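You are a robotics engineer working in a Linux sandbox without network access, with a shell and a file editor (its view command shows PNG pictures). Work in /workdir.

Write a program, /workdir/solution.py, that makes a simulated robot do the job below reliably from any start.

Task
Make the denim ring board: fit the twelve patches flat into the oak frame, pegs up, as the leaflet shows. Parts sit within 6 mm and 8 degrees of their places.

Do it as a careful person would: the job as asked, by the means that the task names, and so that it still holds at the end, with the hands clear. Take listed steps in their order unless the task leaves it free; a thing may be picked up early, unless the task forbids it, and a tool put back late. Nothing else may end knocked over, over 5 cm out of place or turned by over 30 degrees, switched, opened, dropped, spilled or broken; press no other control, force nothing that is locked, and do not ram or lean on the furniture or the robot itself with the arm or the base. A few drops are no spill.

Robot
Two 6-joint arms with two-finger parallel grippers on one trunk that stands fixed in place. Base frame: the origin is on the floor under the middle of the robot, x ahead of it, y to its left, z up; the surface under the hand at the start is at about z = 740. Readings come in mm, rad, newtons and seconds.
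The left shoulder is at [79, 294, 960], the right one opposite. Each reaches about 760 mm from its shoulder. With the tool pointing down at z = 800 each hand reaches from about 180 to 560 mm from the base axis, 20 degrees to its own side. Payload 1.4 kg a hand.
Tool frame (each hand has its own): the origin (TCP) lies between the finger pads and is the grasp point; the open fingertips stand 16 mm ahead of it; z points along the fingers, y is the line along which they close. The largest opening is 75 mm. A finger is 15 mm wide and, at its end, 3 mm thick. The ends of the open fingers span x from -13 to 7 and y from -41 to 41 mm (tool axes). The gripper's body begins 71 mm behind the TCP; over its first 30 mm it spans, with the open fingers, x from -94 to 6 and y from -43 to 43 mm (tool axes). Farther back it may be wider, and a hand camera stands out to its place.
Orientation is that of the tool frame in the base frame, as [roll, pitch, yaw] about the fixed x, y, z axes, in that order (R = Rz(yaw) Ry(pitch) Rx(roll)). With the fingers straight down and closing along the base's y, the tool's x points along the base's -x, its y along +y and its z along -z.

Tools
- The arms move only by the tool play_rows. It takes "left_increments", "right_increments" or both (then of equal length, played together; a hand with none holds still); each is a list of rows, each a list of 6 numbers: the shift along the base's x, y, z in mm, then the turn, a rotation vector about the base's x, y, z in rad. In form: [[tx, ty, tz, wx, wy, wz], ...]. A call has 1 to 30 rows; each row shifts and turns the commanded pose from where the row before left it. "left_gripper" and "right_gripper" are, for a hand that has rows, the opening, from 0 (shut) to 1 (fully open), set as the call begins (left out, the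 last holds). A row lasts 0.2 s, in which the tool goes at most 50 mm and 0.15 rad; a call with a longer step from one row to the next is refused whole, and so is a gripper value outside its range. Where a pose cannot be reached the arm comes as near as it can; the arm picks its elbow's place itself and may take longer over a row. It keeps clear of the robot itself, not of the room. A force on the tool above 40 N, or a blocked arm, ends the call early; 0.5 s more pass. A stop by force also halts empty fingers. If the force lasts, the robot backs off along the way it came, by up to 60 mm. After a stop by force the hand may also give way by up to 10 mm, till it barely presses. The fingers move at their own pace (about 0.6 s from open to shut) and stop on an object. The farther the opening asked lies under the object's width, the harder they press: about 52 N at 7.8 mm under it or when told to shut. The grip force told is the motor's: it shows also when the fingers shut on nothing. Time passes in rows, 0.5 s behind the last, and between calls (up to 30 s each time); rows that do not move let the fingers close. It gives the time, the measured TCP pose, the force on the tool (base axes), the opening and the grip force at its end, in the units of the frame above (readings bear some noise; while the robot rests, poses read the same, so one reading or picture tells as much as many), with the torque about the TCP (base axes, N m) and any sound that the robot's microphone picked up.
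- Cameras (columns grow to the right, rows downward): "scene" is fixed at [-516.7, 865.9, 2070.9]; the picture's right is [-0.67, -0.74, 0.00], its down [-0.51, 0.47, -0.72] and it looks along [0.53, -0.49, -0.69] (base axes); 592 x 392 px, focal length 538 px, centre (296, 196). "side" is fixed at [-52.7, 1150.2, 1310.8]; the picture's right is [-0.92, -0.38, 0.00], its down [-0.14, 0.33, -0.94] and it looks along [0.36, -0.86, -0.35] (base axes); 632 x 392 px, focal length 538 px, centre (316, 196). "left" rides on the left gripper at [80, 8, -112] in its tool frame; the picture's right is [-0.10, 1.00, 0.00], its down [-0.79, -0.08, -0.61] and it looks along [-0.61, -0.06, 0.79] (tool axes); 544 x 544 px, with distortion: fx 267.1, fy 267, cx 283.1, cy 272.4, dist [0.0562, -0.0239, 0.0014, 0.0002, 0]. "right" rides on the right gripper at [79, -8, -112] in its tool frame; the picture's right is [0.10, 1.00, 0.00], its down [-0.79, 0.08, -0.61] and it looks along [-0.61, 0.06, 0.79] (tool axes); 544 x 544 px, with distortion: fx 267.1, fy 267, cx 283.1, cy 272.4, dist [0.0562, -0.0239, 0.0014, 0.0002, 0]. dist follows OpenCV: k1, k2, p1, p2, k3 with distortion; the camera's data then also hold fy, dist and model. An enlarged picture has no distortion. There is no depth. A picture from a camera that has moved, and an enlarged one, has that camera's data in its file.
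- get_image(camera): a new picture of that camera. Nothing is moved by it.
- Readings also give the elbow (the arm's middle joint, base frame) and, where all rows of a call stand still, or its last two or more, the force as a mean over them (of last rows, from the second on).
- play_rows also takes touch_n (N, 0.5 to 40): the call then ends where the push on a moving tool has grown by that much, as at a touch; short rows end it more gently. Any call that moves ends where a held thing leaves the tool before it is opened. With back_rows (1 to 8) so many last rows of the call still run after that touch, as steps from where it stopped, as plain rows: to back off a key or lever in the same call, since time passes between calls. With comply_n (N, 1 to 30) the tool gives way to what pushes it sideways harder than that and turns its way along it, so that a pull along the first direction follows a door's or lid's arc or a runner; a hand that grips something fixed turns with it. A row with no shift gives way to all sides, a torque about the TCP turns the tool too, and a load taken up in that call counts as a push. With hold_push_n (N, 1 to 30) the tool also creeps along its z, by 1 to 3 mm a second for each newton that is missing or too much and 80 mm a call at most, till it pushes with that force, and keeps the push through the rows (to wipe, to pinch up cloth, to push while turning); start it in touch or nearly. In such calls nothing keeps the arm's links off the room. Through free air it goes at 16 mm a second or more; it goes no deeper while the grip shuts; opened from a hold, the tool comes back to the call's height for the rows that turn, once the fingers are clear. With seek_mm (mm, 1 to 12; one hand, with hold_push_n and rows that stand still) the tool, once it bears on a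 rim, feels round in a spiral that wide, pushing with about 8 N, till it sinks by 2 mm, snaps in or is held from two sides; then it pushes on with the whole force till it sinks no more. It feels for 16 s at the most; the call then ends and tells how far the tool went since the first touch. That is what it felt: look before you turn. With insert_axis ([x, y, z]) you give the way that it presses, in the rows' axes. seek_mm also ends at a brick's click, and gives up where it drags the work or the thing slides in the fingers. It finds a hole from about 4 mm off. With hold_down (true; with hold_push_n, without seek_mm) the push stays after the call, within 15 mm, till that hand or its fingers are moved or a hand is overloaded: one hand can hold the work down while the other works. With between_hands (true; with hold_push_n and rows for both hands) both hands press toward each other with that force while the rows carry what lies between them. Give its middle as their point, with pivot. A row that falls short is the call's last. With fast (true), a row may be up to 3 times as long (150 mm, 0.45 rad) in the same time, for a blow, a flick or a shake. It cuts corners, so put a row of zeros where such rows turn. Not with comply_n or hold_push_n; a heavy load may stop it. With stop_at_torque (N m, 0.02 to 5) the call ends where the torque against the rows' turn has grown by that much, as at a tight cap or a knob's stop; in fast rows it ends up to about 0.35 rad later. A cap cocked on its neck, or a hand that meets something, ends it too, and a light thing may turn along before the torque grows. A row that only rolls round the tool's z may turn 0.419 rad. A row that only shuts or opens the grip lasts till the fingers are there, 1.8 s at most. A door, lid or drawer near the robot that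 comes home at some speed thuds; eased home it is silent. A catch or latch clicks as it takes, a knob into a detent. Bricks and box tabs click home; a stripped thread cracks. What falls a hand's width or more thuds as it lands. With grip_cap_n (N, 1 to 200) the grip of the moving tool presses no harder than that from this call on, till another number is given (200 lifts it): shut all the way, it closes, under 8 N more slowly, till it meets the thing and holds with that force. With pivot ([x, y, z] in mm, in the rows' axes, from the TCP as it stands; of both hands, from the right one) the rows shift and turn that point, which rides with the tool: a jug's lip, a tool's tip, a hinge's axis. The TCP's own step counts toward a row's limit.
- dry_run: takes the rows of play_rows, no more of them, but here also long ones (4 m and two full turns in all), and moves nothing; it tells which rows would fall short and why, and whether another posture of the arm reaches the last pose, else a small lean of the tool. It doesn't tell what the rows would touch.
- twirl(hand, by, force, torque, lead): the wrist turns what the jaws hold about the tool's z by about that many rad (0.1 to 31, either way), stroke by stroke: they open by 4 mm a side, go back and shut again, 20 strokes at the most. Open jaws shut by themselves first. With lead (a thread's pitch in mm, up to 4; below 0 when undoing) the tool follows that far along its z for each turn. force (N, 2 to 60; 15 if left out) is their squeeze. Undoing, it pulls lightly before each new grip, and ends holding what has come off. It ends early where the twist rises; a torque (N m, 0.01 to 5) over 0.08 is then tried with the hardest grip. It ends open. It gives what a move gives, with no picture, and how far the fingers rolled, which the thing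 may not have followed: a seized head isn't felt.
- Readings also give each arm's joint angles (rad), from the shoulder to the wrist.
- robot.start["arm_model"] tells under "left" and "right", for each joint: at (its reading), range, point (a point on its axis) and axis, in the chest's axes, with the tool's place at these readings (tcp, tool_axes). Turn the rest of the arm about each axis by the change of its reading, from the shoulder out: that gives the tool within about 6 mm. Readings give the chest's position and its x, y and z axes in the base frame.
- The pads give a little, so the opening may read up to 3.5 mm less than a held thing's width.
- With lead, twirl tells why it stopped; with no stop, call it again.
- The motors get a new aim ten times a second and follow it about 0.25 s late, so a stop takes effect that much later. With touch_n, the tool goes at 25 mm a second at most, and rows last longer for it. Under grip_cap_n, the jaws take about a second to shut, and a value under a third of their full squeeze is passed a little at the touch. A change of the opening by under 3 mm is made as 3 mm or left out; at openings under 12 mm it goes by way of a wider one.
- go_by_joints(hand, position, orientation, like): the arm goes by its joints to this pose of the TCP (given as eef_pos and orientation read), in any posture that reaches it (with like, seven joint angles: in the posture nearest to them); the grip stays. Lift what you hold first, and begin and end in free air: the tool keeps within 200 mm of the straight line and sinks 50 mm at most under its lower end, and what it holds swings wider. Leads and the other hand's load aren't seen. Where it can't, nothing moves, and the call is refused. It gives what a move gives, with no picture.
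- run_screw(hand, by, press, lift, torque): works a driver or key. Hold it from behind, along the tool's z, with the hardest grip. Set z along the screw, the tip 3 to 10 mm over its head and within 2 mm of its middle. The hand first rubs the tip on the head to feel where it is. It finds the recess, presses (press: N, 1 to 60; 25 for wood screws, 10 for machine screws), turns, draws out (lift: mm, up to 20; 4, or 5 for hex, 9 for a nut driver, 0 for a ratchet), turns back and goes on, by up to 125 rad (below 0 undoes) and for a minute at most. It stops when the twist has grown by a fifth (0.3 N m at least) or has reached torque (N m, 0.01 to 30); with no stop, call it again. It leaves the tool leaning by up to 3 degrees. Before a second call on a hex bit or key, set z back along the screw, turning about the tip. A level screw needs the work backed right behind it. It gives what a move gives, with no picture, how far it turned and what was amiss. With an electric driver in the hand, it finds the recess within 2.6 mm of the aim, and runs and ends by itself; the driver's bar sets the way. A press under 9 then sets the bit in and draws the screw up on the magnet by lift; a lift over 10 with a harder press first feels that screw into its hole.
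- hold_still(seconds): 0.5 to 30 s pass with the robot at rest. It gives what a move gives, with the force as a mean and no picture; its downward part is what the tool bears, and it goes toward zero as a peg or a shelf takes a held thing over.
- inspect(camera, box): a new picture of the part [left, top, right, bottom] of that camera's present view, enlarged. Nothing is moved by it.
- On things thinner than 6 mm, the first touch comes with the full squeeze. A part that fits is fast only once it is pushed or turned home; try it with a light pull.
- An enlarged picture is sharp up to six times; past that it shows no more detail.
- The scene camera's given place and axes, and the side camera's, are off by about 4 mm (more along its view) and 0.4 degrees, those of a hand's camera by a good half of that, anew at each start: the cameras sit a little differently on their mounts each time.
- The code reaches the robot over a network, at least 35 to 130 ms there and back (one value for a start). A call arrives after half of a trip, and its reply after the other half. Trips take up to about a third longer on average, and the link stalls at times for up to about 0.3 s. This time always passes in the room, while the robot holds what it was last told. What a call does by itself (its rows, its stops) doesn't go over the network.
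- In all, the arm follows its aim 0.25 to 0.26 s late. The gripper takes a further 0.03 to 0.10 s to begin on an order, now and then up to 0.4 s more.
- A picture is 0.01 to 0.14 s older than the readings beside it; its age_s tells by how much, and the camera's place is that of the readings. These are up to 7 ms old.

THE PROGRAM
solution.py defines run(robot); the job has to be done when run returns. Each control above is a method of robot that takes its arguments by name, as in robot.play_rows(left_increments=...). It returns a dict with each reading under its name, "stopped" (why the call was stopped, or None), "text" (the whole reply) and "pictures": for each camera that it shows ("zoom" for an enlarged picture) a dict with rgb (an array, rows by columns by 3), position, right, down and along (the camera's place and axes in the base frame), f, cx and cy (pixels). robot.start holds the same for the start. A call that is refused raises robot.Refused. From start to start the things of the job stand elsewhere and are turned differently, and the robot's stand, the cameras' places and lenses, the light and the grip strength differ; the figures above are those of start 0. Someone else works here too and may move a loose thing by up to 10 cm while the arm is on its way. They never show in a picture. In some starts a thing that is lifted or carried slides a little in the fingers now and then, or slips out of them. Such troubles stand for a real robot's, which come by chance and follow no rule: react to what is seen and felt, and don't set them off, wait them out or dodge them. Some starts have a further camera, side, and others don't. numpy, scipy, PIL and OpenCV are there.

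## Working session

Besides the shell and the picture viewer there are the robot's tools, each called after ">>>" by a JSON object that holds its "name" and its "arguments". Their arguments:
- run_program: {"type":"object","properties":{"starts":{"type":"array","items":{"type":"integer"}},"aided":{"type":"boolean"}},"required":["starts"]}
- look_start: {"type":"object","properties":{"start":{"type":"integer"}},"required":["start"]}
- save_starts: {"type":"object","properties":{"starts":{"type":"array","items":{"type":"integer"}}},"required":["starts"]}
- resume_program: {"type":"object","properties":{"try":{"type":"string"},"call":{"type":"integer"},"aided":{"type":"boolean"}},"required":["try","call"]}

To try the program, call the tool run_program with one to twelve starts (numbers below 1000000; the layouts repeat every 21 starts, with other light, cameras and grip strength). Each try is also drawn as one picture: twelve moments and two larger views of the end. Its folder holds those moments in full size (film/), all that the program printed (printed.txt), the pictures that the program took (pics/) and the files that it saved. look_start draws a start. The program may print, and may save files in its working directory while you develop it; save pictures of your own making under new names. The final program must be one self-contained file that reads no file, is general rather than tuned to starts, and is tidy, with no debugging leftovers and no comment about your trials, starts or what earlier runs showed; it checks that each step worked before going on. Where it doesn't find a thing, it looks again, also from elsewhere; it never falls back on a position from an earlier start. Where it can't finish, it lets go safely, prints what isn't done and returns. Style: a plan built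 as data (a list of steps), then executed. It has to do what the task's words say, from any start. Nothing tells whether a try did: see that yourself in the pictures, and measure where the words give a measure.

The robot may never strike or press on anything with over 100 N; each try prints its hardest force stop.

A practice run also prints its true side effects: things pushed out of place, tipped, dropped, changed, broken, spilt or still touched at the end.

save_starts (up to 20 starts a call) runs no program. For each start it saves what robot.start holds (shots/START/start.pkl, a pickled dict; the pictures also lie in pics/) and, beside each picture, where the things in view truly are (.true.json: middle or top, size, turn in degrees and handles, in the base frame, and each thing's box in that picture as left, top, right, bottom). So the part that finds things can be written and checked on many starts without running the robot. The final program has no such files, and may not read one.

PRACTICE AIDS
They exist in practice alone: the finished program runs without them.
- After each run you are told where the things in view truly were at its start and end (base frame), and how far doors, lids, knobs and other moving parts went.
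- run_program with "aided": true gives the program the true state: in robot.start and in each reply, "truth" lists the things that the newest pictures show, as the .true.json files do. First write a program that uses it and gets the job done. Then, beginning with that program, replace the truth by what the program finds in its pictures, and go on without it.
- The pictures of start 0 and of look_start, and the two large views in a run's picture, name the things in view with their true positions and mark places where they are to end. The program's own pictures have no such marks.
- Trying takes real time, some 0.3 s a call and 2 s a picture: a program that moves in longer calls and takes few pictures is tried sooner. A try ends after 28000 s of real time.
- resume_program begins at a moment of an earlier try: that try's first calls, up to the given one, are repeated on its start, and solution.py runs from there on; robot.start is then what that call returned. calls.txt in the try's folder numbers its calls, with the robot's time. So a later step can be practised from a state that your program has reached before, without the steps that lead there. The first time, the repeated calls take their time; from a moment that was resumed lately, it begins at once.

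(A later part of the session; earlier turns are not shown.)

```bash
cd /workdir/dev; cat /workdir/tmp/src_bank/10_head.py /workdir/tmp/src_bank/20_kin.py /workdir/tmp/src_bank/40_arm.py
```

```text
"""Make the denim ring board: fit twelve pegged patches into the oak frame, row by row.

The hand cameras find the frame and the patches by fitting their outlines; the same fits
calibrate each arm.  A patch is taken by its peg, set down beside its place and slid home.
Lengths are in mm, angles in rad, poses are 4 x 4 matrices in the base frame.
"""
import itertools
from collections import namedtuple

import cv2
import numpy as np
from scipy.ndimage import gaussian_filter1d, maximum_filter1d
from scipy.optimize import linear_sum_assignment
from scipy.spatial.transform import Rotation

DEG = np.pi / 180
HANDS = {"left": 1, "right": -1}
UP = np.array([0.0, 0.0, 1.0])
ANGLES = np.arange(72) * 5 * DEG
FAN = np.c_[np.cos(ANGLES), np.sin(ANGLES)]
MAX_OPENING = 75.0
TABLE = 740.0

# The board as the leaflet draws it from above: x to the right, y away from the maker,
# z up from the table.  Rows are listed in the leaflet's order, each from right to left.
FRAME_OUT = (132.0, 104.0)
FRAME_IN = (117.2, 89.0)
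RIM, FLOOR = 18.0, 9.0
THICK, PEG_TOP, PEG_RADIUS = 9.0, 37.0, 7.0
SEAM, STITCH = 1.36, 4.35
LEAFLET = [
    [("grey", [(76.7, 25.0), (117.2, 21.75), (117.2, 88.5), (58.6, 88.5)]),
     ("cream", [(-4.1, 31.45), (76.7, 25.0), (58.6, 88.5), (12.05, 88.5)]),
     ("dark", [(-48.6, 35.0), (-4.1, 31.45), (12.05, 88.5), (-64.65, 88.5)]),
     ("pale", [(-117.2, 40.5), (-48.6, 35.0), (-64.65, 88.5), (-117.2, 88.5)])],
    [("pale", [(38.55, -30.8), (117.2, -23.7), (117.2, 21.75), (56.65, 26.6)]),
     ("dark", [(-8.0, -35.0), (38.55, -30.8), (56.65, 26.6), (-24.1, 33.05)]),
     ("cream", [(-78.6, -41.4), (-8.0, -35.0), (-24.1, 33.05), (-62.6, 36.15)]),
     ("grey", [(-117.2, -44.9), (-78.6, -41.4), (-62.6, 36.15), (-117.2, 40.5)])],
    [("cream", [(74.7, -88.5), (117.2, -88.5), (117.2, -23.7), (58.7, -29.0)]),
     ("grey", [(1.9, -88.5), (74.7, -88.5), (58.7, -29.0), (16.1, -32.85)]),
     ("pale", [(-46.75, -88.5), (1.9, -88.5), (16.1, -32.85), (-62.8, -40.0)]),
     ("dark", [(-117.2, -88.5), (-46.75, -88.5), (-62.8, -40.0), (-117.2, -44.9)])],
]
# Each row is built from both ends.  Its last patch is a wedge that slides in from the maker's side.
COLUMN_ORDER = [(0, 3, 2, 1), (0, 3, 1, 2), (0, 3, 2, 1)]


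# ---------------------------------------------------------------- geometry

def turn(vector):
    return cv2.Rodrigues(np.array(vector, float))[0]


def turn_vector(R):
    return Rotation.from_matrix(R).as_rotvec()


def pose(position=(0, 0, 0), R=None):
    T = np.eye(4)
    T[:3, 3] = position
    if R is not None:
        T[:3, :3] = R
    return T


def flat_pose(x, y, z, yaw=0.0):
    return pose((x, y, z), turn((0, 0, yaw)))


def twist(six):
    """The pose for a small shift and turn; untwist is its inverse."""
    return pose(six[:3], turn(six[3:]))


def untwist(T):
    return np.r_[T[:3, 3], turn_vector(T[:3, :3])]


def inverse(T):
    return pose(-T[:3, :3].T @ T[:3, 3], T[:3, :3].T)


def apply(T, points):
    return np.asarray(points, float) @ T[:3, :3].T + T[:3, 3]


def shifted(T, by):
    return pose(T[:3, 3] + by, T[:3, :3])


def twist_map(T):
    """Carries a twist given in the axes of T's source over to those of its target."""
    R, A = T[:3, :3], np.zeros((6, 6))
    A[:3, :3] = A[3:, 3:] = R
    A[:3, 3:] = np.cross(T[:3, 3], R.T).T
    return A


def yaw_of(T):
    return np.arctan2(T[1, 0] - T[0, 1], T[0, 0] + T[1, 1])


def lean_of(T):
    return np.arccos(np.clip(T[2, 2], -1, 1))


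def wrap(angle):
    return (angle + np.pi) % (2 * np.pi) - np.pi


def dot(a, b):
    return (a * b).sum(-1)


def unit(v):
    return v / np.maximum(np.linalg.norm(v, axis=-1, keepdims=True), 1e-9)


def at_height(points, z):
    return np.c_[points, np.full(len(points), float(z))]


def prism(polygon, low, high):
    return np.r_[at_height(polygon, low), at_height(polygon, high)]


def rectangle(half):
    return np.array([(-1, -1), (1, -1), (1, 1), (-1, 1)]) * np.array(half, float)


def outward(polygon):
    """Outward normals of the sides of an anticlockwise polygon."""
    along = unit(np.roll(polygon, -1, 0) - polygon)
    return np.c_[along[:, 1], -along[:, 0]]


def grown(polygon, by):
    n = outward(polygon)
    before = np.roll(n, 1, 0)
    return polygon + by * (n + before) / (1 + (n * before).sum(1))[:, None]


def centroid(polygon):
    m = cv2.moments(np.float32(polygon))
    return np.array([m["m10"], m["m01"]]) / m["m00"]


class Patch:
    """One patch.  Its own origin lies under its peg, its axes are those of the board."""

    def __init__(self, row, column, colour, cell):
        cell = np.array(cell)
        self.row, self.column, self.colour = row, column, colour
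        self.name = f"{colour} patch {column + 1} of row {row + 1}"
        self.side = np.sign(COLUMN_ORDER[row][-1] - column)
        self.home = centroid(cell)
        self.outline = grown(cell, -SEAM / 2) - self.home
        self.pose = None
        self.fitted = False

    def corners(self, T, z=0.0):
        return apply(T, at_height(self.outline, z))


def leaflet_patches():
    return [Patch(row, column, *LEAFLET[row][column]) for row, order in enumerate(COLUMN_ORDER) for column in order]


# ---------------------------------------------------------------- the arms' build

SHOULDER_OUT, UPPER_ARM, FOREARM, WRIST, ELBOW_BEND = 20.0, 264.0, 252.3, 73.9, 0.24
TCP_FROM_WRIST = np.array([44.0, 0.0, 166.3])
TURNING = [0, 1, 3, 4, 5, 6]
LINK_KG = (1.5, 1.0, 0.85, 0.8)

Sighting = namedtuple("Sighting", "hand tool read")


def tool_turn(heading, tilt):
    """Fingers down, closing level; the camera trails the heading and the tips lean along it."""
    return turn((0, 0, heading)) @ turn((0, -tilt, 0)) @ np.diag([-1.0, 1.0, -1.0])


class Linkage:
    """Nominal kinematics of one arm."""

    def __init__(self, hand, start):
        model = start["arm_model"][hand]
        self.side = HANDS[hand]
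        self.base = np.array(start["chest position"]) + [*model["point"][0][:2], 0]
        self.low, self.high = np.array(model["range"])[TURNING].T

    def chain(self, q):
        """The joints' points and axes, and the tool's pose, at joint angles q."""
        s = self.side
        plane = turn((0, 0, -s * q[0]))
        pitches = (q[1], q[1] + q[2] - ELBOW_BEND, q[1] + q[2] + q[3])
        links = [plane @ [np.sin(a), 0, np.cos(a)] * length
                 for a, length in zip(pitches, (UPPER_ARM, FOREARM, WRIST))]
        points = self.base + np.cumsum([np.zeros(3), SHOULDER_OUT * plane[:, 0], *links, np.zeros(3)], 0)
        wrist = plane @ turn((0, pitches[2], 0))
        R = wrist @ turn((-s * (q[4] - np.pi / 2), 0, 0)) @ turn((0, 0, -s * q[5]))
        axes = np.array([-s * UP, *[plane[:, 1]] * 3, -s * wrist[:, 0], -s * R[:, 2]])
        return points, axes, pose(points[5] + R @ TCP_FROM_WRIST, R)

    def solve(self, T):
        """Joint angles for one or many tool poses, and by how much the arm could stretch farther."""
        R, z = T[..., :3, :3], T[..., :3, 2]
        w = T[..., :3, 3] - R @ TCP_FROM_WRIST - self.base
        swing = np.arctan2(w[..., 1], w[..., 0])
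        out = np.stack([np.cos(swing), np.sin(swing), 0 * swing], -1)
        pitch = np.arctan2(dot(z, out), z[..., 2]) % (2 * np.pi)
        r, h = dot(w, out) - SHOULDER_OUT - WRIST * np.sin(pitch), w[..., 2] - WRIST * np.cos(pitch)
        span = np.hypot(r, h)
        bend = np.arccos(np.clip((span ** 2 - UPPER_ARM ** 2 - FOREARM ** 2) / (2 * UPPER_ARM * FOREARM), -1, 1))
        lift = np.arctan2(r, h) - np.arctan2(FOREARM * np.sin(bend), UPPER_ARM + FOREARM * np.cos(bend))
        x = np.cos(pitch)[..., None] * out - np.sin(pitch)[..., None] * UP
        sideways = np.arcsin(np.clip(z[..., 1] * out[..., 0] - z[..., 0] * out[..., 1], -1, 1))
        roll = np.arctan2(dot(R[..., 0], np.cross(z, x)), dot(R[..., 0], x))
        q = [-self.side * swing, lift, bend + ELBOW_BEND, pitch - lift - bend - ELBOW_BEND,
             np.pi / 2 + self.side * sideways, -self.side * roll]
        return np.stack(q, -1), UPPER_ARM + FOREARM - span

    def gravity(self, points, axes, T):
        """Rough torque of the links' weight on each joint, in N m."""
        centres = ((points[1] + points[2]) / 2, (points[2] + points[3]) / 2, points[4], apply(T, (-40, 0, -100)))
        torque = np.zeros(6)
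        for last, centre, kg in zip((1, 2, 3, 5), centres, LINK_KG):
            moment = np.cross(centre - points[:last + 1], -9.81e-3 * kg * UP)
            torque[:last + 1] += (moment * axes[:last + 1]).sum(1)
        return torque


class Calibration:
    """What the readings get wrong, estimated from all sightings of the frame.

    Its state: the frame's x, y, the table's z and the frame's yaw; then for each arm six
    joint offsets, the sag of four joints under their load, the camera's seat and the arm's.
    """

    ARM_SPREAD = np.r_[np.array([0.5, 0.7, 0.6, 3.5, 2.5, 3, 0.03, 0.08, 0.4, 0.6]) * DEG,
                       [0.5] * 3, [0.3 * DEG] * 3, 13, 7, 6, 0.4 * DEG, 0.9 * DEG, 0.2 * DEG]
    PLAY = np.array([0.22, 0.16, 0.2, 0.25, 0.22, 0.22]) * DEG
    NOISE = np.diag([0.3] * 3 + [0.05 * DEG] * 3) ** 2

    def __init__(self, linkages):
        self.linkages, self.sightings = linkages, []
        self.guess = np.r_[0, 0, TABLE, 0, np.zeros(44)]
        self.spread = np.r_[60, 60, 1, 8 * DEG, self.ARM_SPREAD, self.ARM_SPREAD]
        self.state, self.cov = self.guess.copy(), np.diag(self.spread ** 2)

    def begin(self, frame):
        self.guess[:4] = self.state[:4] = *frame[:3, 3], yaw_of(frame)

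    def shift_camera(self, hand, shift):
        self.guess[self.part(hand)][10:13] = self.state[self.part(hand)][10:13] = shift

    def fix_frame(self):
        """From here on the frame is the datum, and sightings only correct the arms."""
        self.guess[:4], self.spread[:4] = self.state[:4], (0.01, 0.01, 0.01, 1e-4)

    @property
    def frame(self):
        return flat_pose(*self.state[:4])

    @property
    def table(self):
        return self.state[2]

    @staticmethod
    def part(hand):
        return slice(4, 26) if hand == "left" else slice(26, 48)

    def seat(self, hand):
        base = pose(self.linkages[hand].base)
        return base @ twist(self.state[self.part(hand)][16:]) @ inverse(base)

    def bent(self, hand, q):
        """The joints' points and axes, the tool's pose and the joints' loads at readings q."""
        linkage, own = self.linkages[hand], self.state[self.part(hand)]
        load = linkage.gravity(*linkage.chain(q))[1:5]
        return *linkage.chain(q + own[:6] + np.r_[0, own[6:10] * load, 0]), load

    def real(self, hand, read):
        """Where the tool really is when it reads so."""
        q, _ = self.linkages[hand].solve(read)
        return self.seat(hand) @ self.bent(hand, q)[2] @ inverse(self.linkages[hand].chain(q)[2]) @ read

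    def to_read(self, hand, real):
        """What the tool reads when it really is there."""
        read = real
        for _ in range(4):
            read = real @ inverse(self.real(hand, read)) @ read
        return read

    def room(self, hand, real):
        """Stretch left (mm) and the least distance to a joint's stop (rad) at one or many tool poses."""
        linkage = self.linkages[hand]
        q, slack = linkage.solve(inverse(self.seat(hand)) @ real)
        q = q - self.state[self.part(hand)][:6]
        return slack, np.minimum(q - linkage.low, linkage.high - q)[..., [0, 1, 3, 4, 5]].min(-1)

    def mount(self, view):
        """The camera's pose in the tool's axes."""
        return twist(self.state[self.part(view.hand)][10:16]) @ inverse(view.tool) @ view.read

    def camera(self, view):
        return self.real(view.hand, view.tool) @ self.mount(view)

    def sensitivity(self, view, on_frame):
        """How a thing's pose in the camera moves with the state, and with the joints' play."""
        linkage = self.linkages[view.hand]
        points, axes, _, load = self.bent(view.hand, linkage.solve(view.tool)[0])
        back = inverse(self.camera(view))
        joints = -twist_map(back @ self.seat(view.hand)) @ np.c_[np.cross(points, axes), axes].T
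        J = np.zeros((6, len(self.state)))
        J[:, self.part(view.hand)] = np.c_[joints, joints[:, 1:5] * load, -twist_map(inverse(self.mount(view))),
                                           -twist_map(back @ pose(linkage.base))]
        J[:, :4] = twist_map(back @ pose(self.state[:3]))[:, [0, 1, 2, 5]] * [on_frame, on_frame, 1, on_frame]
        return J, (joints * self.PLAY ** 2) @ joints.T

    def doubt(self, view, on_frame):
        """Covariance of a thing's pose in the camera, if its pose on the table or frame is known."""
        J, play = self.sensitivity(view, on_frame)
        return J @ self.cov @ J.T + play + self.NOISE

    def learn(self, view, seen, cov):
        """Take in the frame's pose as seen in a view.  Sightings that disagree count less."""
        self.sightings.append((Sighting(view.hand, view.tool, view.read), seen, cov))
        for _ in range(3 if len(self.sightings) < 14 else 1):
            normal = np.diag(self.spread ** -2.0)
            pull = normal @ (self.guess - self.state)
            for index, (past, seen, cov) in enumerate(self.sightings):
                J, play = self.sensitivity(past, True)
                miss = untwist(seen @ inverse(self.frame) @ self.camera(past))
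                weight = np.linalg.inv(cov + play + self.NOISE)
                if index < len(self.sightings) - 1:
                    weight /= 1 + miss @ weight @ miss / 30
                normal += J.T @ weight @ J
                pull += J.T @ weight @ miss
            self.cov = np.linalg.inv(normal)
            self.state = self.state + self.cov @ pull


# ---------------------------------------------------------------- moving

def heading_of(T):
    return np.arctan2(-T[0, 1], T[1, 1])


def between(A, B, step):
    """Poses from A to B, a row apart.  The heading never passes the way back to the robot."""
    a, b = heading_of(A), heading_of(B)
    lean = turn((0, 0, -a)) @ A[:3, :3]
    rest = turn_vector(turn((0, 0, -b)) @ B[:3, :3] @ lean.T)
    way = B[:3, 3] - A[:3, 3]
    rows = max(1, int(np.ceil(max(np.linalg.norm(way) / step, np.hypot(b - a, np.linalg.norm(rest)) / 0.12))))
    return [pose(A[:3, 3] + s * way, turn((0, 0, a + s * (b - a))) @ turn(s * rest) @ lean)
            for s in np.arange(1, rows + 1) / rows]


def offset(A, B):
    """The shift and the turn, both in the base's axes, that take pose A to pose B."""
    return np.r_[B[:3, 3] - A[:3, 3], turn_vector(B[:3, :3] @ A[:3, :3].T)]


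def moved(T, six):
    return pose(T[:3, 3] + six[:3], turn(six[3:]) @ T[:3, :3])


class Arm:
    """One arm and its camera.  Poses handed in and out are real ones, not readings."""

    def __init__(self, robot, hand, calibration):
        self.robot, self.hand, self.calibration = robot, hand, calibration
        self.side, self.linkage = HANDS[hand], calibration.linkages[hand]
        self.note(robot.start)
        self.command, self.still = self.read, True
        self.first_view = View(robot.start["pictures"][hand], hand, self.read, self.opening)
        self.mount = inverse(self.read) @ self.first_view.read
        self.table_colours = []

    def note(self, reply):
        angles = reply[f"{self.hand}_orientation"]
        self.read = pose(reply[f"{self.hand}_eef_pos"], Rotation.from_euler("xyz", angles).as_matrix())
        self.opening = reply[f"{self.hand}_grip_width"]

    @property
    def pose(self):
        return self.calibration.real(self.hand, self.read)

    def play(self, commands, opening=None, **options):
        """Send one row for each commanded pose.  Tells whether all of them ran."""
        if opening is not None:
            options[f"{self.hand}_gripper"] = opening / MAX_OPENING
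        for first in range(0, len(commands), 30):
            chunk = commands[first:first + 30]
            rows = [offset(a, b).tolist() for a, b in zip([self.command] + chunk, chunk)]
            reply = self.robot.play_rows(**{f"{self.hand}_increments": rows}, **options)
            self.note(reply)
            self.still = False
            self.command = self.read if reply["stopped"] else chunk[-1]
            if reply["stopped"]:
                return False
        return True

    def follow(self, legs, **options):
        """Play straight legs, each a commanded pose and the step (mm a row) at which to go there."""
        commands = [self.command]
        for goal, step in legs:
            commands += between(commands[-1], goal, step)
        return self.play(commands[1:], **options)

    @property
    def lag(self):
        return np.linalg.norm(self.command[:3, 3] - self.read[:3, 3])

    def move(self, *waypoints, step=35.0, **options):
        """Go through free air.  Tells whether the tool got there."""
        for _ in range(2):
            if not self.follow([(self.calibration.to_read(self.hand, T), step) for T in waypoints], **options):
                return False
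            if self.lag < 11:
                return True
            # An arm that falls short takes its next rows from where it is.
            self.command, waypoints = self.read, waypoints[-1:]
        return False

    def ease(self, seen, *goals, step=2.0):
        """Go slowly from where the tool was just seen through these poses."""
        return self.follow([(moved(self.command, offset(seen, goal)), step) for goal in goals])

    def leeway(self, direction):
        """How far to aim past a wall to press on it lightly.  The arm gives most across its own plane."""
        across = unit(np.cross(UP, self.read[:3, 3] - self.linkage.base))
        return 5 * direction + 13 * (direction @ across) * across

    def correct(self, miss):
        """Take up a measured miss.  Coming in from above and one side, friction holds back alike each time."""
        goal = moved(self.command, miss)
        return self.follow([(shifted(goal, (0, 5, 22)), 12), (shifted(goal, (0, 0, 10)), 3), (goal, 2)])

    def settle(self, target, tolerance):
        """Go on toward a pose till the readings say that the tool is there, or nearly."""
        for _ in range(4):
            miss = offset(self.pose, target)
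            if abs(miss[:3]).max() < tolerance or self.lag > 13:
                break
            if not self.follow([(moved(self.command, 0.8 * miss), 2.0)]):
                return False
        return abs(offset(self.pose, target)[:3]).max() < 4

    def grip(self, opening):
        self.play([self.command], opening)

    @property
    def holds(self):
        return abs(self.opening - 2 * PEG_RADIUS) < 5

    @property
    def sighting(self):
        return Sighting(self.hand, self.read, self.read @ self.mount)

    def view_of(self, picture):
        zoom = picture["f"] / self.first_view.lens[0, 0]
        colour = np.median(self.table_colours, 0) if len(self.table_colours) > 5 else None
        view = View(picture, self.hand, camera_pose(picture) @ inverse(self.mount), self.opening, zoom, colour)
        if colour is None:
            self.table_colours.append((view.table_hue, view.table_tint))
        return view

    def rest(self):
        """The soft arm swings on for a moment after a move."""
        if not self.still:
            self.play([self.command] * 2)
            self.still = True

    def look(self):
        self.rest()
        return self.view_of(self.robot.get_image(camera=self.hand)["pictures"][self.hand])

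    def look_at(self, points):
        """An enlarged view of these points, given in the camera's axes."""
        self.rest()
        pixels, whole = self.first_view.pixels(points), min(self.first_view.blind.shape)
        size = int(np.clip(np.ptp(pixels, axis=0).max(), 110, whole / 2))
        left, top = (int(np.clip(middle - size / 2, 0, whole - size)) for middle in (pixels.min(0) + pixels.max(0)) / 2)
        reply = self.robot.inspect(camera=self.hand, box=[left, top, left + size, top + size])
        return self.view_of(reply["pictures"]["zoom"])
```

```bash
cd /workdir/dev; cat /workdir/tmp/src_bank/50_plan.py
```

```text
# ---------------------------------------------------------------- choosing grasps

HEADINGS = wrap(ANGLES)
# A hand that tilts reaches farther.  Once its camera is down to the table, banking it adds some more.
TILTS = [*range(5, 45, 5), 43, 46, 49, 52, 56, 59]
BANKED = [(59, 18), (59, 27), (60, 34), (61, 41), (62, 48), (62, 55)]
LEANS = [(tilt, 0) for tilt in TILTS] + [(tilt, side * bank) for tilt, bank in BANKED for side in (1, -1)]
UNBANKED = np.minimum(np.arange(len(LEANS)), len(TILTS) - 1)
TILT, BANK = np.array(LEANS).T * DEG
STEEPEST_IN_FRAME = 44 * DEG
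CARRY = 62.0
OPEN = 38.0
FINGER_POINTS = np.array([(3, 4, 14), (-9, 4, 14), (7, 8, -5), (-22, 11, -18), (4, 17, -35)]) + (0, OPEN / 2, 0)
BODY_POINTS = np.array([(4, 50, -66), (-94, 52, -66), (4, 52, -100), (-94, 52, -100), (4, 17, -66), (-94, 17, -66),
                        (-20, 52, -66), (-45, 52, -66), (-70, 52, -66)])
HAND_POINTS = np.concatenate([points * (1, side, 1) for points in (FINGER_POINTS, BODY_POINTS) for side in (1, -1)])
CAMERA_POINT = np.array([80.0, 0, -112])
LEFT_CAMERA_CORNERS = np.array([(x, y, z) for x, z in ((104, -124), (89, -105), (85, -139)) for y in (-4, 21)])
TRUNK_BEAM = rectangle((175, 430)), 135

Carry = namedtuple("Carry", "cost hand grasp goal")


def grasp_pose(heading, tilt, bank):
    """The tool at the peg of a patch that lies at the origin.  A flat hand pinches it at the very tips."""
    flat = np.clip((tilt - 45 * DEG) / (12 * DEG), 0, 1)
    R = turn((bank, 0, 0)) @ tool_turn(0, tilt)
    pinch = np.array([0, -5 * bank, 28 + 4 * flat - 3 * abs(bank)])
    return flat_pose(0, 0, 0, heading) @ pose(pinch - R @ (-2.5 + flat, 0, 4 + 6 * flat), R)


GRASPS = np.array([[grasp_pose(heading, *lean) for lean in zip(TILT, BANK)] for heading in HEADINGS])


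def pinched(held):
    """How a patch comes to sit in the tool's axes as the fingers shut: its peg midway and flat between them."""
    axis, pinch = held[:3, 2], 29 * UP
    R = turn(unit(np.cross(axis, axis * (1, 0, 1))) * abs(np.arcsin(axis[1]))) @ held[:3, :3]
    return pose(apply(held, pinch) * (1, 0, 1) - R @ pinch, R)


class Ground:
    """A top view of the table: where it was seen bare, and how high things stand on it."""

    CELL, CORNER, SHAPE = 4.0, np.array([0.0, -900.0]), (450, 275)

    def __init__(self):
        self.bare = np.zeros(self.SHAPE, np.uint8)
        rows, columns = np.indices(self.SHAPE)
        self.places = self.CORNER + self.CELL * np.stack([columns, rows], -1)

    def cells(self, points):
        return np.int32(np.round((np.asarray(points)[..., :2] - self.CORNER) / self.CELL))

    def at(self, raster, points):
        cells = self.cells(points)
        return raster[np.clip(cells[..., 1], 0, self.SHAPE[0] - 1), np.clip(cells[..., 0], 0, self.SHAPE[1] - 1)]

    def note(self, view, camera, table):
        other = cv2.morphologyEx(np.uint8(~materials(view)[2]), cv2.MORPH_CLOSE, np.ones((9, 9), np.uint8))
        points = apply(inverse(camera), at_height(self.places.reshape(-1, 2), table))
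        near = np.linalg.norm(points, axis=1) < 3 * (camera[2, 3] - table)
        self.bare |= (view.clear(points, other) & near).reshape(self.SHAPE)

    def clear_round(self, place, radius):
        """Count a known thing's surroundings as bare: the thing itself is drawn where it lies."""
        cv2.circle(self.bare, self.cells(place).tolist(), int(radius / self.CELL), 1, -1)

    def heights(self, frame, patches):
        """Over the table.  What was never seen bare rises away from the robot, as the leaflet does."""
        known = cv2.fillPoly(self.bare.copy(), [self.cells(apply(frame, at_height(rectangle(FRAME_OUT) * 1.22, 0)))], 1)
        strange = cv2.morphologyEx(1 - known, cv2.MORPH_OPEN, np.ones((5, 5), np.uint8))
        strange = cv2.morphologyEx(strange, cv2.MORPH_CLOSE, np.ones((19, 19), np.uint8))
        column = np.arange(self.SHAPE[1])
        depth = self.CELL * (column - np.maximum.accumulate(np.where(strange, 0, column), 1))
        heights = np.float32(strange * np.where(self.places[..., 0] > 400, np.minimum(30 + 1.3 * depth, 280), 30))
        bodies = [TRUNK_BEAM, (apply(frame, at_height(rectangle(FRAME_OUT) + rectangle((12, 12)), 0)), RIM)]
        for patch in patches:
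            rise = patch.pose[2, 3] - frame[2, 3]
            bodies += [(patch.corners(patch.pose), rise + THICK), (apply(patch.pose, PEG_BODY[:8]), rise + PEG_TOP)]
        for outline, top in bodies:
            heights = np.maximum(heights, cv2.fillPoly(np.zeros_like(heights), [self.cells(outline)], float(top)))
        return heights

    def widened(self, heights, by):
        size = 2 * round(by / self.CELL) + 1
        return cv2.dilate(heights, cv2.getStructuringElement(cv2.MORPH_ELLIPSE, (size, size)))


class Planner:
    """Picks hand, heading and tilt for a carry, with the table as it is but for some patches."""

    def __init__(self, calibration, ground, patches):
        self.calibration, self.ground = calibration, ground
        self.heights = ground.heights(calibration.frame, patches)
        self.round_hand, self.round_camera = ground.widened(self.heights, 8), ground.widened(self.heights, 14)

    def clearance(self, hand, tools):
        """How far the hand, and its camera, stay above things at one or many tool poses."""
        found = []
        for body, heights in ((HAND_POINTS, self.round_hand), (LEFT_CAMERA_CORNERS * (1, HANDS[hand], 1), self.round_camera)):
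            points = tools[..., None, :3, 3] + body @ np.swapaxes(tools[..., :3, :3], -1, -2)
            found.append((points[..., 2] - self.ground.at(heights, points)).min(-1) - self.calibration.table)
        return found

    def costs(self, hand, place, steepest=np.inf):
        """How awkward it is to hold a patch at this place, for each heading and lean."""
        low, high = GRASPS.copy(), GRASPS.copy()
        low[..., :3, 3] += place
        high[..., :3, 3] += (*place[:2], self.calibration.table + CARRY)
        slack, margin = np.minimum(self.calibration.room(hand, low), self.calibration.room(hand, high))
        above, camera = self.clearance(hand, low)
        way = place - self.calibration.linkages[hand].base
        aside = wrap(HEADINGS - np.arctan2(way[1], way[0]))[:, None]
        cost = (((TILT - 15 * DEG) / (22 * DEG)) ** 2 + (BANK / (20 * DEG)) ** 2 + (aside / (80 * DEG)) ** 2
                + 4 * np.exp(-slack / 7) + 4 * np.exp(-margin / 0.1) + 3 * np.exp(-np.maximum(camera, 0) / 6))
        fine = (slack > 3) & (margin > 0.07) & (above > 1) & (camera > 0) & (TILT < steepest)
        return np.where(fine, cost, np.inf)

    def direct(self, patch, goal):
        """The best carry straight into the frame."""
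        steps = round(wrap(yaw_of(goal) - yaw_of(patch.pose)) / ANGLES[1])
        carries = []
        for hand in HANDS:
            ends = self.costs(hand, patch.pose[:3, 3]), self.costs(hand, goal[:3, 3], STEEPEST_IN_FRAME)
            total = ends[0] + np.roll(ends[1], -steps, 0)
            carries.append(Carry(total.min(), hand, GRASPS[np.unravel_index(total.argmin(), total.shape)], goal))
        return min(carries, key=lambda carry: carry.cost)

    def staged(self, patch, goal, away_from=None):
        """The best carry to a free spot from which the patch can go into the frame; the cost is of both."""
        free = self.ground.widened(self.heights, 60) == 0
        spots = self.ground.places[::10, ::10][free[::10, ::10]]
        spots = spots[(spots[:, 0] > 240) & (spots[:, 0] < 620) & (abs(spots[:, 1]) < 560)]
        if away_from is not None:
            spots = spots[np.linalg.norm(spots - away_from[:2], axis=1) > 240]
        rolls = (np.arange(len(ANGLES))[:, None] + np.arange(len(ANGLES))) % len(ANGLES)
        steps = round(wrap(yaw_of(goal) - yaw_of(patch.pose)) / ANGLES[1])
        starts = {hand: self.costs(hand, patch.pose[:3, 3]) for hand in HANDS}
        ends = {hand: self.costs(hand, goal[:3, 3], STEEPEST_IN_FRAME)[rolls] for hand in HANDS}
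        best = Carry(np.inf, None, None, None)
        for spot in at_height(spots, self.calibration.table):
            there = {hand: self.costs(hand, spot) for hand in HANDS}
            onward = np.min([(there[hand] + ends[hand]).min((1, 2)) for hand in HANDS], 0)
            onward = onward[(steps - np.arange(len(ANGLES))) % len(ANGLES)]
            onward += (np.linalg.norm(spot - patch.pose[:3, 3]) + np.linalg.norm(spot - goal[:3, 3])) / 600
            for hand in HANDS:
                total = starts[hand] + there[hand][:, UNBANKED][rolls] + onward[:, None, None]
                by, heading, lean = np.unravel_index(total.argmin(), total.shape)
                if total.min() < best.cost:
                    lying = flat_pose(*spot, yaw_of(patch.pose) + ANGLES[by])
                    best = Carry(total.min(), hand, GRASPS[heading, lean], lying)
        return best

    def carry(self, patch, goal):
        direct = self.direct(patch, goal)
        return direct if direct.cost < 6 else min(direct, self.staged(patch, goal), key=lambda carry: carry.cost)

    def vantage(self, hand, point, aside, distance, least_tilt=10):
        """A tool pose from which the point is seen above the fingers, or None."""
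        way = point - self.calibration.linkages[hand].base
        for tilt in np.arange(least_tilt, 52, 3) * DEG:
            R = tool_turn(np.arctan2(way[1], way[0]) + aside, tilt)
            T = pose(point - R @ (CAMERA_POINT + distance * np.array([-0.3, 0, 0.954])), R)
            slack, margin = self.calibration.room(hand, T)
            if slack > 8 and margin > 0.08 and min(self.clearance(hand, T)) > 35:
                return T
        return None


def gaps(outlines, walls):
    """The gap from each of many outlines to each wall, a convex polygon; below zero they overlap."""
    normals, found = outward(outlines[0]), []
    for wall in walls:
        own = (wall @ normals.T).min(0) - dot(outlines, normals)
        other = (outlines @ outward(wall).T).min(1) - dot(wall, outward(wall))
        found.append(np.maximum(own.max(1), other.max(1)))
    return np.array(found).T


def way_in(patch, neighbours):
    """Where on the board to lower a patch, with how much room round it, and where to slide it then.

    On its way in it may overhang the near rim.
    """
    x, y = FRAME_IN
    rim = [rectangle((20, 200)) + (side * (x + 20), 0) for side in (1, -1)] + [rectangle((200, 20)) + (0, y + 20)]
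    shifts = np.array(list(itertools.product(np.arange(-12, 12.1, 0.25), np.arange(-22, 5, 0.25))))
    gap = gaps(patch.outline + patch.home + shifts[:, None], rim + neighbours).min(1)
    off = np.linalg.norm(shifts, axis=1)
    entry = (np.minimum(gap, 6) - 0.02 * off).argmax()
    packed = shifts @ (patch.side, 1) - 0.02 * off ** 2 - 5 * np.maximum(-gap, 0) - 10 * np.maximum(off - 4.5, 0)
    return patch.home + shifts[entry], gap[entry], patch.home + shifts[packed.argmax()]
```

```bash
cd /workdir/dev; cat /workdir/tmp/src_bank/60_job.py
```

```text
# ---------------------------------------------------------------- the job

# Hand poses (x, y outward, z, heading outward and tilt in degrees) that look over the table.
PARKED = (270, 430, 1000, 25, 0)
SURVEY = [(330, 450, 1030, 35, 10), (520, 380, 1000, 10, 20), (350, 310, 1040, 0, 8),
          (500, 210, 1000, -10, 20), (380, 120, 1030, -20, 10), (320, 110, 980, -40, 0)]
# Views of the frame that calibrate an arm: heading aside (degrees), distance, least tilt.
ROUND_FRAME = [(0, 380, 10), (-50, 340, 15), (0, 300, 35), (45, 340, 15), (0, 270, 10)]
# A patch is pushed home against one side at a time: how hard toward its end of the row, and away from the maker.
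PUSHES = [(1, 0), (0.4, 1), (0.2, 0.2)]
TIPPED = 8 * DEG


class Trouble(Exception):
    """Something did not work; the message says what was seen or felt."""


def stance(arm, x, y, z, heading, tilt):
    return pose((x, arm.side * y, z), tool_turn(arm.side * heading * DEG, tilt * DEG))


class Workshop:
    """The robot, what it knows of the table, and its skills."""

    def __init__(self, robot):
        self.calibration = Calibration({hand: Linkage(hand, robot.start) for hand in HANDS})
        self.arms = {hand: Arm(robot, hand, self.calibration) for hand in HANDS}
        self.patches = leaflet_patches()
        self.ground = Ground()
        self.views = []
        self.working = None

    # Getting about

    def use(self, hand):
        """One arm works at a time; the other waits at its side."""
        if self.working not in (None, self.arms[hand]):
            self.park()
        self.working = self.arms[hand]
        return self.working

    def park(self):
        arm, self.working = self.working, None
        if arm is not None:
            self.travel(arm, stance(arm, *PARKED))

    def travel(self, arm, goal, **options):
        """Move through free air, and beside the leaflet only straight in and out."""
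        limit = self.calibration.frame[0, 3] + FRAME_OUT[1] - 30
        waypoints = [goal]
        way = offset(arm.pose, goal)
        if self.calibration.sightings and (abs(way[1]) > 30 or np.linalg.norm(way[3:]) > 15 * DEG):
            waypoints = [shifted(T, (limit - T[0, 3], 0, 0)) for T in (arm.pose, goal) if T[0, 3] > limit] + [goal]
        return arm.move(*waypoints, **options)

    def planner(self, *but):
        known = [patch for patch in self.patches if patch.pose is not None and patch not in but]
        return Planner(self.calibration, self.ground, known)

    def place_of(self, patch):
        return self.calibration.frame @ flat_pose(*patch.home, FLOOR)

    def on_board(self, T):
        return inverse(self.calibration.frame) @ T

    def heights(self, patch, T):
        """How far the corners of a patch's underside stand above the frame's floor."""
        return patch.corners(self.on_board(T))[:, 2] - FLOOR

    def lies_in(self, patch, distance, angle):
        """Whether a patch lies flat on the frame's floor, within so much of its place."""
        lying = self.on_board(patch.pose)
        return (np.linalg.norm(lying[:2, 3] - patch.home) < distance and abs(yaw_of(lying)) < angle
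                and self.heights(patch, patch.pose).max() < 3.5)

    # Looking

    def take_stock(self):
        """Look over the whole table with both hands."""
        for arm in self.arms.values():
            arm.move(stance(arm, *PARKED))
        for hand in HANDS:
            arm = self.use(hand)
            for entry in SURVEY:
                arm.move(stance(arm, *entry))
                self.views.append(arm.look())
            self.calibration.shift_camera(hand, camera_shift(self.views[-len(SURVEY):]))
            trace_log("shift", self.calibration.state[self.calibration.part(hand)][10:13])

    def find_frame(self):
        candidates = [(view.cut(outline).mean(), view, rough) for view in self.views
                      for outline, rough in frame_outlines(view, self.calibration.camera(view))]
        for _, view, rough in sorted(candidates, key=lambda entry: entry[0]):
            self.calibration.begin(rough)
            if fit_frame(view, self.calibration, search=True):
                return
        raise Trouble("the frame is not to be seen")

    def calibrate(self):
        """Each hand looks at the frame from several sides."""
        self.ground.bare[:] = 1
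        planner = self.planner()
        for hand in reversed(HANDS):
            arm = self.use(hand)
            for aside, distance, tilt in ROUND_FRAME:
                T = planner.vantage(hand, self.calibration.frame[:3, 3], aside * DEG, distance, tilt)
                if T is not None and arm.move(T):
                    self.views.append(arm.look())
            views = [view for view in self.views if view.hand == hand]
            missed = [view for view in views[len(SURVEY):] + views[:len(SURVEY)]
                      if not fit_frame(view, self.calibration, search=True)]
            missed = [view for view in missed if not fit_frame(view, self.calibration, search=True)]
            if len(views) - len(missed) < 3:
                raise Trouble(f"the {hand} camera doesn't make out the frame")
        self.calibration.fix_frame()
        self.ground.bare[:] = 0
        for view in self.views:
            self.ground.note(view, self.calibration.camera(view), self.calibration.table)

    def recognise(self, views):
        """Tell which loose patch each piece of cloth in these views is, and note where it lies."""
        found = [blob for view in views for blob in cloth_blobs(view, self.calibration.camera(view), self.calibration)]
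        groups = []
        for blob in sorted(found, key=lambda blob: blob.grain):
            group = next((group for group in groups if np.linalg.norm(group[0].middle - blob.middle) < 25), None)
            if group is None:
                groups.append([blob])
            elif blob.grain < 1.5 * group[0].grain:
                group.append(blob)
        loose = [patch for patch in self.patches if not patch.fitted]
        cost, poses = np.zeros((len(groups), len(loose))), {}
        for (g, group), (p, patch) in itertools.product(enumerate(groups), enumerate(loose)):
            matches = [resemblance(blob, patch, self.calibration.table) for blob in group]
            cost[g, p] = np.median([match[0] for match in matches]) + 0.5 * group[0].grain
            poses[g, p] = min(matches[:2], key=lambda match: match[0])[1]
            if patch.pose is not None and np.linalg.norm(patch.pose[:2, 3] - group[0].middle) > 25:
                cost[g, p] += 1.5
        seen = []
        for g, p in zip(*linear_sum_assignment(np.minimum(cost, 14))):
            if cost[g, p] < 14:
                loose[p].pose = poses[g, p]
                self.ground.clear_round(poses[g, p][:3, 3], 60)
                seen.append(loose[p])
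        return seen

    def find_patches(self):
        self.recognise(self.views)
        for patch in self.patches:
            if patch.pose is None:
                self.search(patch)

    def search(self, patch):
        """Look for a patch, first round where it last was, then all over the table."""
        last, patch.pose = patch.pose, None
        points = [(x, y) for y in (0, 250, -250, 480, -480) for x in (330, 520, 720)]
        if last is not None:
            points = [last[:2, 3]] * 2 + sorted(points, key=lambda point: np.linalg.norm(point - last[:2, 3]))
        for number, point in enumerate(at_height(points, self.calibration.table)):
            hand = "left" if point[1] > 0 else "right"
            if self.working is not None and abs(point[1]) < 120:
                hand = self.working.hand
            for aside in (0,) if last is None or number != 1 else (40, -40):
                T = self.planner().vantage(hand, point, aside * DEG, 340)
                if T is not None and self.travel(self.use(hand), T, opening=0):
                    if patch in self.recognise([self.working.look()]):
                        return
        raise Trouble(f"the {patch.name} is not to be seen")

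    def pegs_mask(self, view, camera, but):
        mask = view.blind.copy()
        for patch in self.patches:
            if patch.pose is not None and patch is not but:
                view.hide(mask, apply(inverse(camera) @ patch.pose, PEG_BODY), 3)
        return mask

    def camera_at_frame(self, view, patch=None, seen=None):
        """The camera's pose as the frame's edges give it.  A patch at `seen` in the camera may hide some."""
        mask = self.pegs_mask(view, self.calibration.camera(view), patch)
        if patch is not None:
            view.hide(mask, apply(seen, PEG_BODY), 4)
            if self.heights(patch, self.calibration.camera(view) @ seen).max() > THICK / 2:
                view.hide(mask, apply(seen, prism(patch.outline, 0, THICK)), 4)
        fit = fit_frame(view, self.calibration, mask)
        return self.calibration.camera(view) if fit is None else self.calibration.frame @ inverse(fit.pose)

    def spot(self, arm, patch, shift=4.0, rise=1.0, yaw=4 * DEG, lean=0.3 * DEG):
        """Look closely at a patch that lies about where it was.  Gives its pose in the camera, or None."""
        arm.rest()
        camera = self.calibration.camera(arm.sighting)
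        expected = inverse(camera) @ patch.pose
        view = arm.look_at(apply(expected, at_height(grown(patch.outline, 4 + 2 * shift), THICK)))
        prior = self.calibration.doubt(view, False) + spread_about(expected, shift, rise, yaw, lean)
        return fit_patch(view, patch, expected, prior, self.pegs_mask(view, camera, patch))

    def in_hand(self, arm, patch, held):
        """The held patch's pose in the tool's axes, as it shows now."""
        mount = self.calibration.mount(arm.sighting)
        expected = inverse(mount) @ held
        view = arm.look_at(apply(expected, at_height(grown(patch.outline, 9), THICK)))
        for size in (1, 4):
            prior = spread_about(expected @ pose(28 * UP), 2 * size, 2 * size, 3 * size * DEG, 3 * size * DEG)
            seen = fit_patch(view, patch, expected, prior, view.blind)
            if seen is not None:
                trace_log("held", patch, None, mount @ seen)
                return mount @ seen
        raise Trouble("the patch doesn't show in the hand")

    # Handling

    def lifted(self, T, patch_pose):
        return shifted(T, (self.calibration.table + CARRY - patch_pose[2, 3]) * UP)

    def take(self, patch, carry):
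        """Grip a patch by its peg.  Gives its pose in the tool's axes, or None if it lies elsewhere."""
        arm, planned = self.use(carry.hand), patch.pose
        grasp = flat_pose(0, 0, 0, -yaw_of(planned)) @ carry.grasp
        if not self.travel(arm, self.lifted(planned @ grasp, planned), opening=OPEN):
            raise Trouble("the arm was stopped on its way")
        seen = self.spot(arm, patch)
        if seen is None:
            if patch not in self.recognise([arm.look()]):
                self.search(patch)
            return None
        patch.pose = self.calibration.camera(arm.sighting) @ seen
        if np.linalg.norm((patch.pose - planned)[:2, 3]) > 15 or abs(wrap(yaw_of(patch.pose) - yaw_of(planned))) > 12 * DEG:
            return None
        target = patch.pose @ flat_pose(0, 0, 0, -yaw_of(patch.pose)) @ carry.grasp
        there = arm.move(shifted(target, 30 * UP), shifted(target, 4 * UP), step=10) and arm.settle(target, 1.2)
        trace_log("at peg", arm, target)
        if there:
            arm.grip(0)
        trace_log("grip", arm.opening)
        if not (there and arm.holds):
            raise Trouble(f"the fingers missed the peg (opening {arm.opening:.0f} mm)")
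        return pinched(inverse(arm.pose) @ patch.pose)

    def carry_to(self, arm, patch, held, goal):
        arm.move(self.lifted(arm.pose, patch.pose), step=15)
        self.check_hold(arm, patch, held)
        self.travel(arm, self.lifted(goal @ inverse(held), goal), step=25)
        self.check_hold(arm, patch, held)

    def check_hold(self, arm, patch, held):
        patch.pose = arm.pose @ held
        if not arm.holds:
            raise Trouble("the patch slipped out of the fingers")

    def let_go(self, arm, patch):
        arm.grip(OPEN)
        arm.move(self.lifted(arm.pose, patch.pose), step=12)

    def set_aside(self, arm, patch, held, goal):
        """Lay the held patch on a free spot of the table."""
        self.carry_to(arm, patch, held, goal)
        target = goal @ inverse(held)
        target = shifted(target, np.clip(4 - self.planner(patch).clearance(arm.hand, target)[1], 1, 8) * UP)
        arm.move(shifted(target, 4 * UP), step=10)
        arm.settle(target, 1.5)
        self.check_hold(arm, patch, held)
        patch.pose = flat_pose(*patch.pose[:2, 3], self.calibration.table, yaw_of(patch.pose))
        self.let_go(arm, patch)

    def sight(self, arm, patch, held):
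        """See the held patch against the frame.  Gives its pose in the tool's axes, and the tool's pose."""
        self.check_hold(arm, patch, held)
        held, view = self.in_hand(arm, patch, held), arm.look()
        back = inverse(self.calibration.mount(view))
        tool = self.camera_at_frame(view, patch, back @ held) @ back
        patch.pose = tool @ held
        trace_log("sight", patch, self.on_board(patch.pose), arm)
        return held, tool

    def way_in(self, patch):
        neighbours = [other.corners(self.on_board(other.pose))[:, :2] for other in self.patches if other.fitted]
        return way_in(patch, neighbours)

    def lower(self, arm, patch, held, above, tolerance):
        """Line the held patch up over its way in and let it sink."""
        held, tool = self.sight(arm, patch, held)
        for _ in range(4):
            arm.correct(offset(tool, above @ inverse(held)))
            held, tool = self.sight(arm, patch, held)
            miss = patch.corners(patch.pose) - patch.corners(above)
            if np.linalg.norm(miss[:, :2], axis=1).max() < tolerance and np.ptp(miss[:, 2]) < 2.5:
                break
        arm.ease(tool, shifted(tool, -(self.heights(patch, patch.pose).min() + 1) * UP))
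        return self.sight(arm, patch, held)

    def slide_home(self, arm, patch, held, tool, home):
        """Slide the held patch against the row beyond, level it, and push it toward its end of the row."""
        frame = self.calibration.frame
        for _ in range(2):
            lying = self.on_board(patch.pose)
            x = lying[0, 3] if patch.side else home[0]
            lying = shifted(lying, (x - lying[0, 3], home[1] - lying[1, 3], -self.heights(patch, patch.pose).min()))
            stages = [(lying, (0, 1)), (lying, (0, 0.2)), (flat_pose(x, home[1], FLOOR), (0, 0.2))]
            stages += [(flat_pose(*home, FLOOR), push) for push in PUSHES]
            arm.ease(tool, *[shifted(frame @ T @ inverse(held), arm.leeway(frame[:3, :3] @ (patch.side * along, beyond, 0)))
                             for T, (along, beyond) in stages], step=2.5)
            held, tool = self.sight(arm, patch, held)
            if np.linalg.norm(self.on_board(patch.pose)[:2, 3] - home) < 3 or self.heights(patch, patch.pose).max() > 6:
                break
        return held, tool

    def insert(self, arm, patch, held):
        """Lower the held patch into the frame short of its place and slide it home."""
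        entry, room, home = self.way_in(patch)
        trace_log("way", entry - patch.home, home - patch.home, room)
        tight = (patch.outline + entry)[:, 1].min() < 5 - FRAME_IN[1]
        above = self.calibration.frame @ pose((*entry, RIM + 8 + 4 * tight), turn((-TIPPED * tight, 0, 0)))
        self.carry_to(arm, patch, held, above)
        for _ in range(3):
            held, tool = self.lower(arm, patch, held, above, max(0.9, 0.45 * room))
            if self.heights(patch, patch.pose).min() < 6:
                held, tool = self.slide_home(arm, patch, held, tool, home)
                if self.heights(patch, patch.pose).max() < 6:
                    return
            arm.ease(tool, shifted(tool, 28 * UP), step=5)
        raise Trouble("the patch keeps catching on an edge")

    def push_in(self, arm, patch, held):
        """Slide a patch home that lies flat beside its place."""
        self.slide_home(arm, patch, *self.sight(arm, patch, held), self.way_in(patch)[2])

    def inspect_seats(self, arm, patches):
        """Look whether these patches lie flat at their places.  Gives those that don't show."""
        camera, unseen = self.camera_at_frame(arm.look()), []
        for patch in patches:
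            seen = self.spot(arm, patch, 2.0, 2.0, 2 * DEG, 2 * DEG)
            if seen is None:
                unseen.append(patch)
                continue
            # A patch that is as good as on the floor is on it, which pins down its distance.
            ray, rise = (camera @ seen - camera)[:3, 3], self.on_board(camera @ seen)[2, 3] - FLOOR
            patch.pose = shifted(camera @ seen, -ray * rise / ray[2] * (-4 < rise < 2.5))
            patch.fitted = self.lies_in(patch, 5.5, 5 * DEG)
            trace_log("seat", patch, self.on_board(patch.pose), arm)
        return unseen

    def review(self):
        """Look again at all patches in the frame, from as many sides as it takes."""
        unseen = [patch for patch in self.patches if patch.fitted]
        for aside in (0, 35, -35):
            arm = self.working or self.use("right")
            T = self.planner().vantage(arm.hand, self.calibration.frame[:3, 3], aside * DEG, 250)
            if unseen and T is not None and self.travel(arm, T, opening=0):
                unseen = self.inspect_seats(arm, unseen)
        for patch in unseen:
            patch.fitted = False

    def check_rows(self, last):
        """See that the rows up to this one still lie as they should, and mend them if not."""
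        for _ in range(3):
            self.review()
            amiss = [patch for patch in self.patches if patch.row <= last and not patch.fitted]
            if not amiss:
                return
            for patch in amiss:
                self.fit(patch)
        raise Trouble("patches keep leaving their places")

    def make_room(self, patch):
        """The loose patch that is most in the way of the hand's only approach to this one, and its carry."""
        others = [other for other in self.patches if other is not patch and not other.fitted and other.pose is not None]
        carry = self.planner(patch, *others).carry(patch, self.place_of(patch))
        if carry.cost == np.inf:
            raise Trouble("no hand reaches it")
        tool = shifted(carry.grasp, patch.pose[:3, 3])
        other = min(others, key=lambda other: min(self.planner(patch, *set(others) - {other}).clearance(carry.hand, tool)))
        return other, self.planner(other).staged(other, self.place_of(other), patch.pose[:3, 3])

    def fit(self, patch):
        """Bring one patch to its place, by way of a free spot if one grasp won't do."""
        goal, trouble = self.place_of(patch), "too many tries"
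        for _ in range(10):
            if patch.pose is None:
                self.search(patch)
            moving, carry = patch, self.planner(patch).carry(patch, goal)
            if carry.cost == np.inf:
                moving, carry = self.make_room(patch)
            if carry.cost == np.inf:
                raise Trouble("the way to it can't be cleared")
            trace_log("carry", moving, carry, carry.goal is goal)
            try:
                held = self.take(moving, carry)
                if held is None:
                    continue
                arm = self.working
                if carry.goal is not goal:
                    self.set_aside(arm, moving, held, carry.goal)
                    continue
                (self.push_in if self.lies_in(patch, 14, 10 * DEG) else self.insert)(arm, patch, held)
                self.let_go(arm, patch)
                self.inspect_seats(arm, [patch])
                if patch.fitted:
                    return
                trouble = "it doesn't lie flat at its place"
            except Trouble as error:
                trouble = str(error)
                trace_log("trouble", moving, trouble)
                if moving.pose is None:
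                    raise
                self.let_go(self.working, moving)
        raise Trouble(trouble)


Step = namedtuple("Step", "name action arguments")


def make_plan(shop):
    plan = [Step("look over the table", shop.take_stock, ()),
            Step("find the frame", shop.find_frame, ()),
            Step("calibrate the arms", shop.calibrate, ()),
            Step("find the patches", shop.find_patches, ())]
    for row in range(len(LEAFLET)):
        plan += [Step(f"fit the {patch.name}", shop.fit, (patch,)) for patch in shop.patches if patch.row == row]
        plan += [Step(f"check row {row + 1}", shop.check_rows, (row,))]
    return plan


def run(robot):
    shop = Workshop(robot)
    plan = make_plan(shop)
    for number, step in enumerate(plan):
        try:
            step.action(*step.arguments)
        except Trouble as trouble:
            print(f"Could not {step.name}: {trouble}.")
            print("Not done:", "; ".join(step.name for step in plan[number:]))
            break
    else:
        print("All twelve patches lie flat at their places.")
    shop.park()
```

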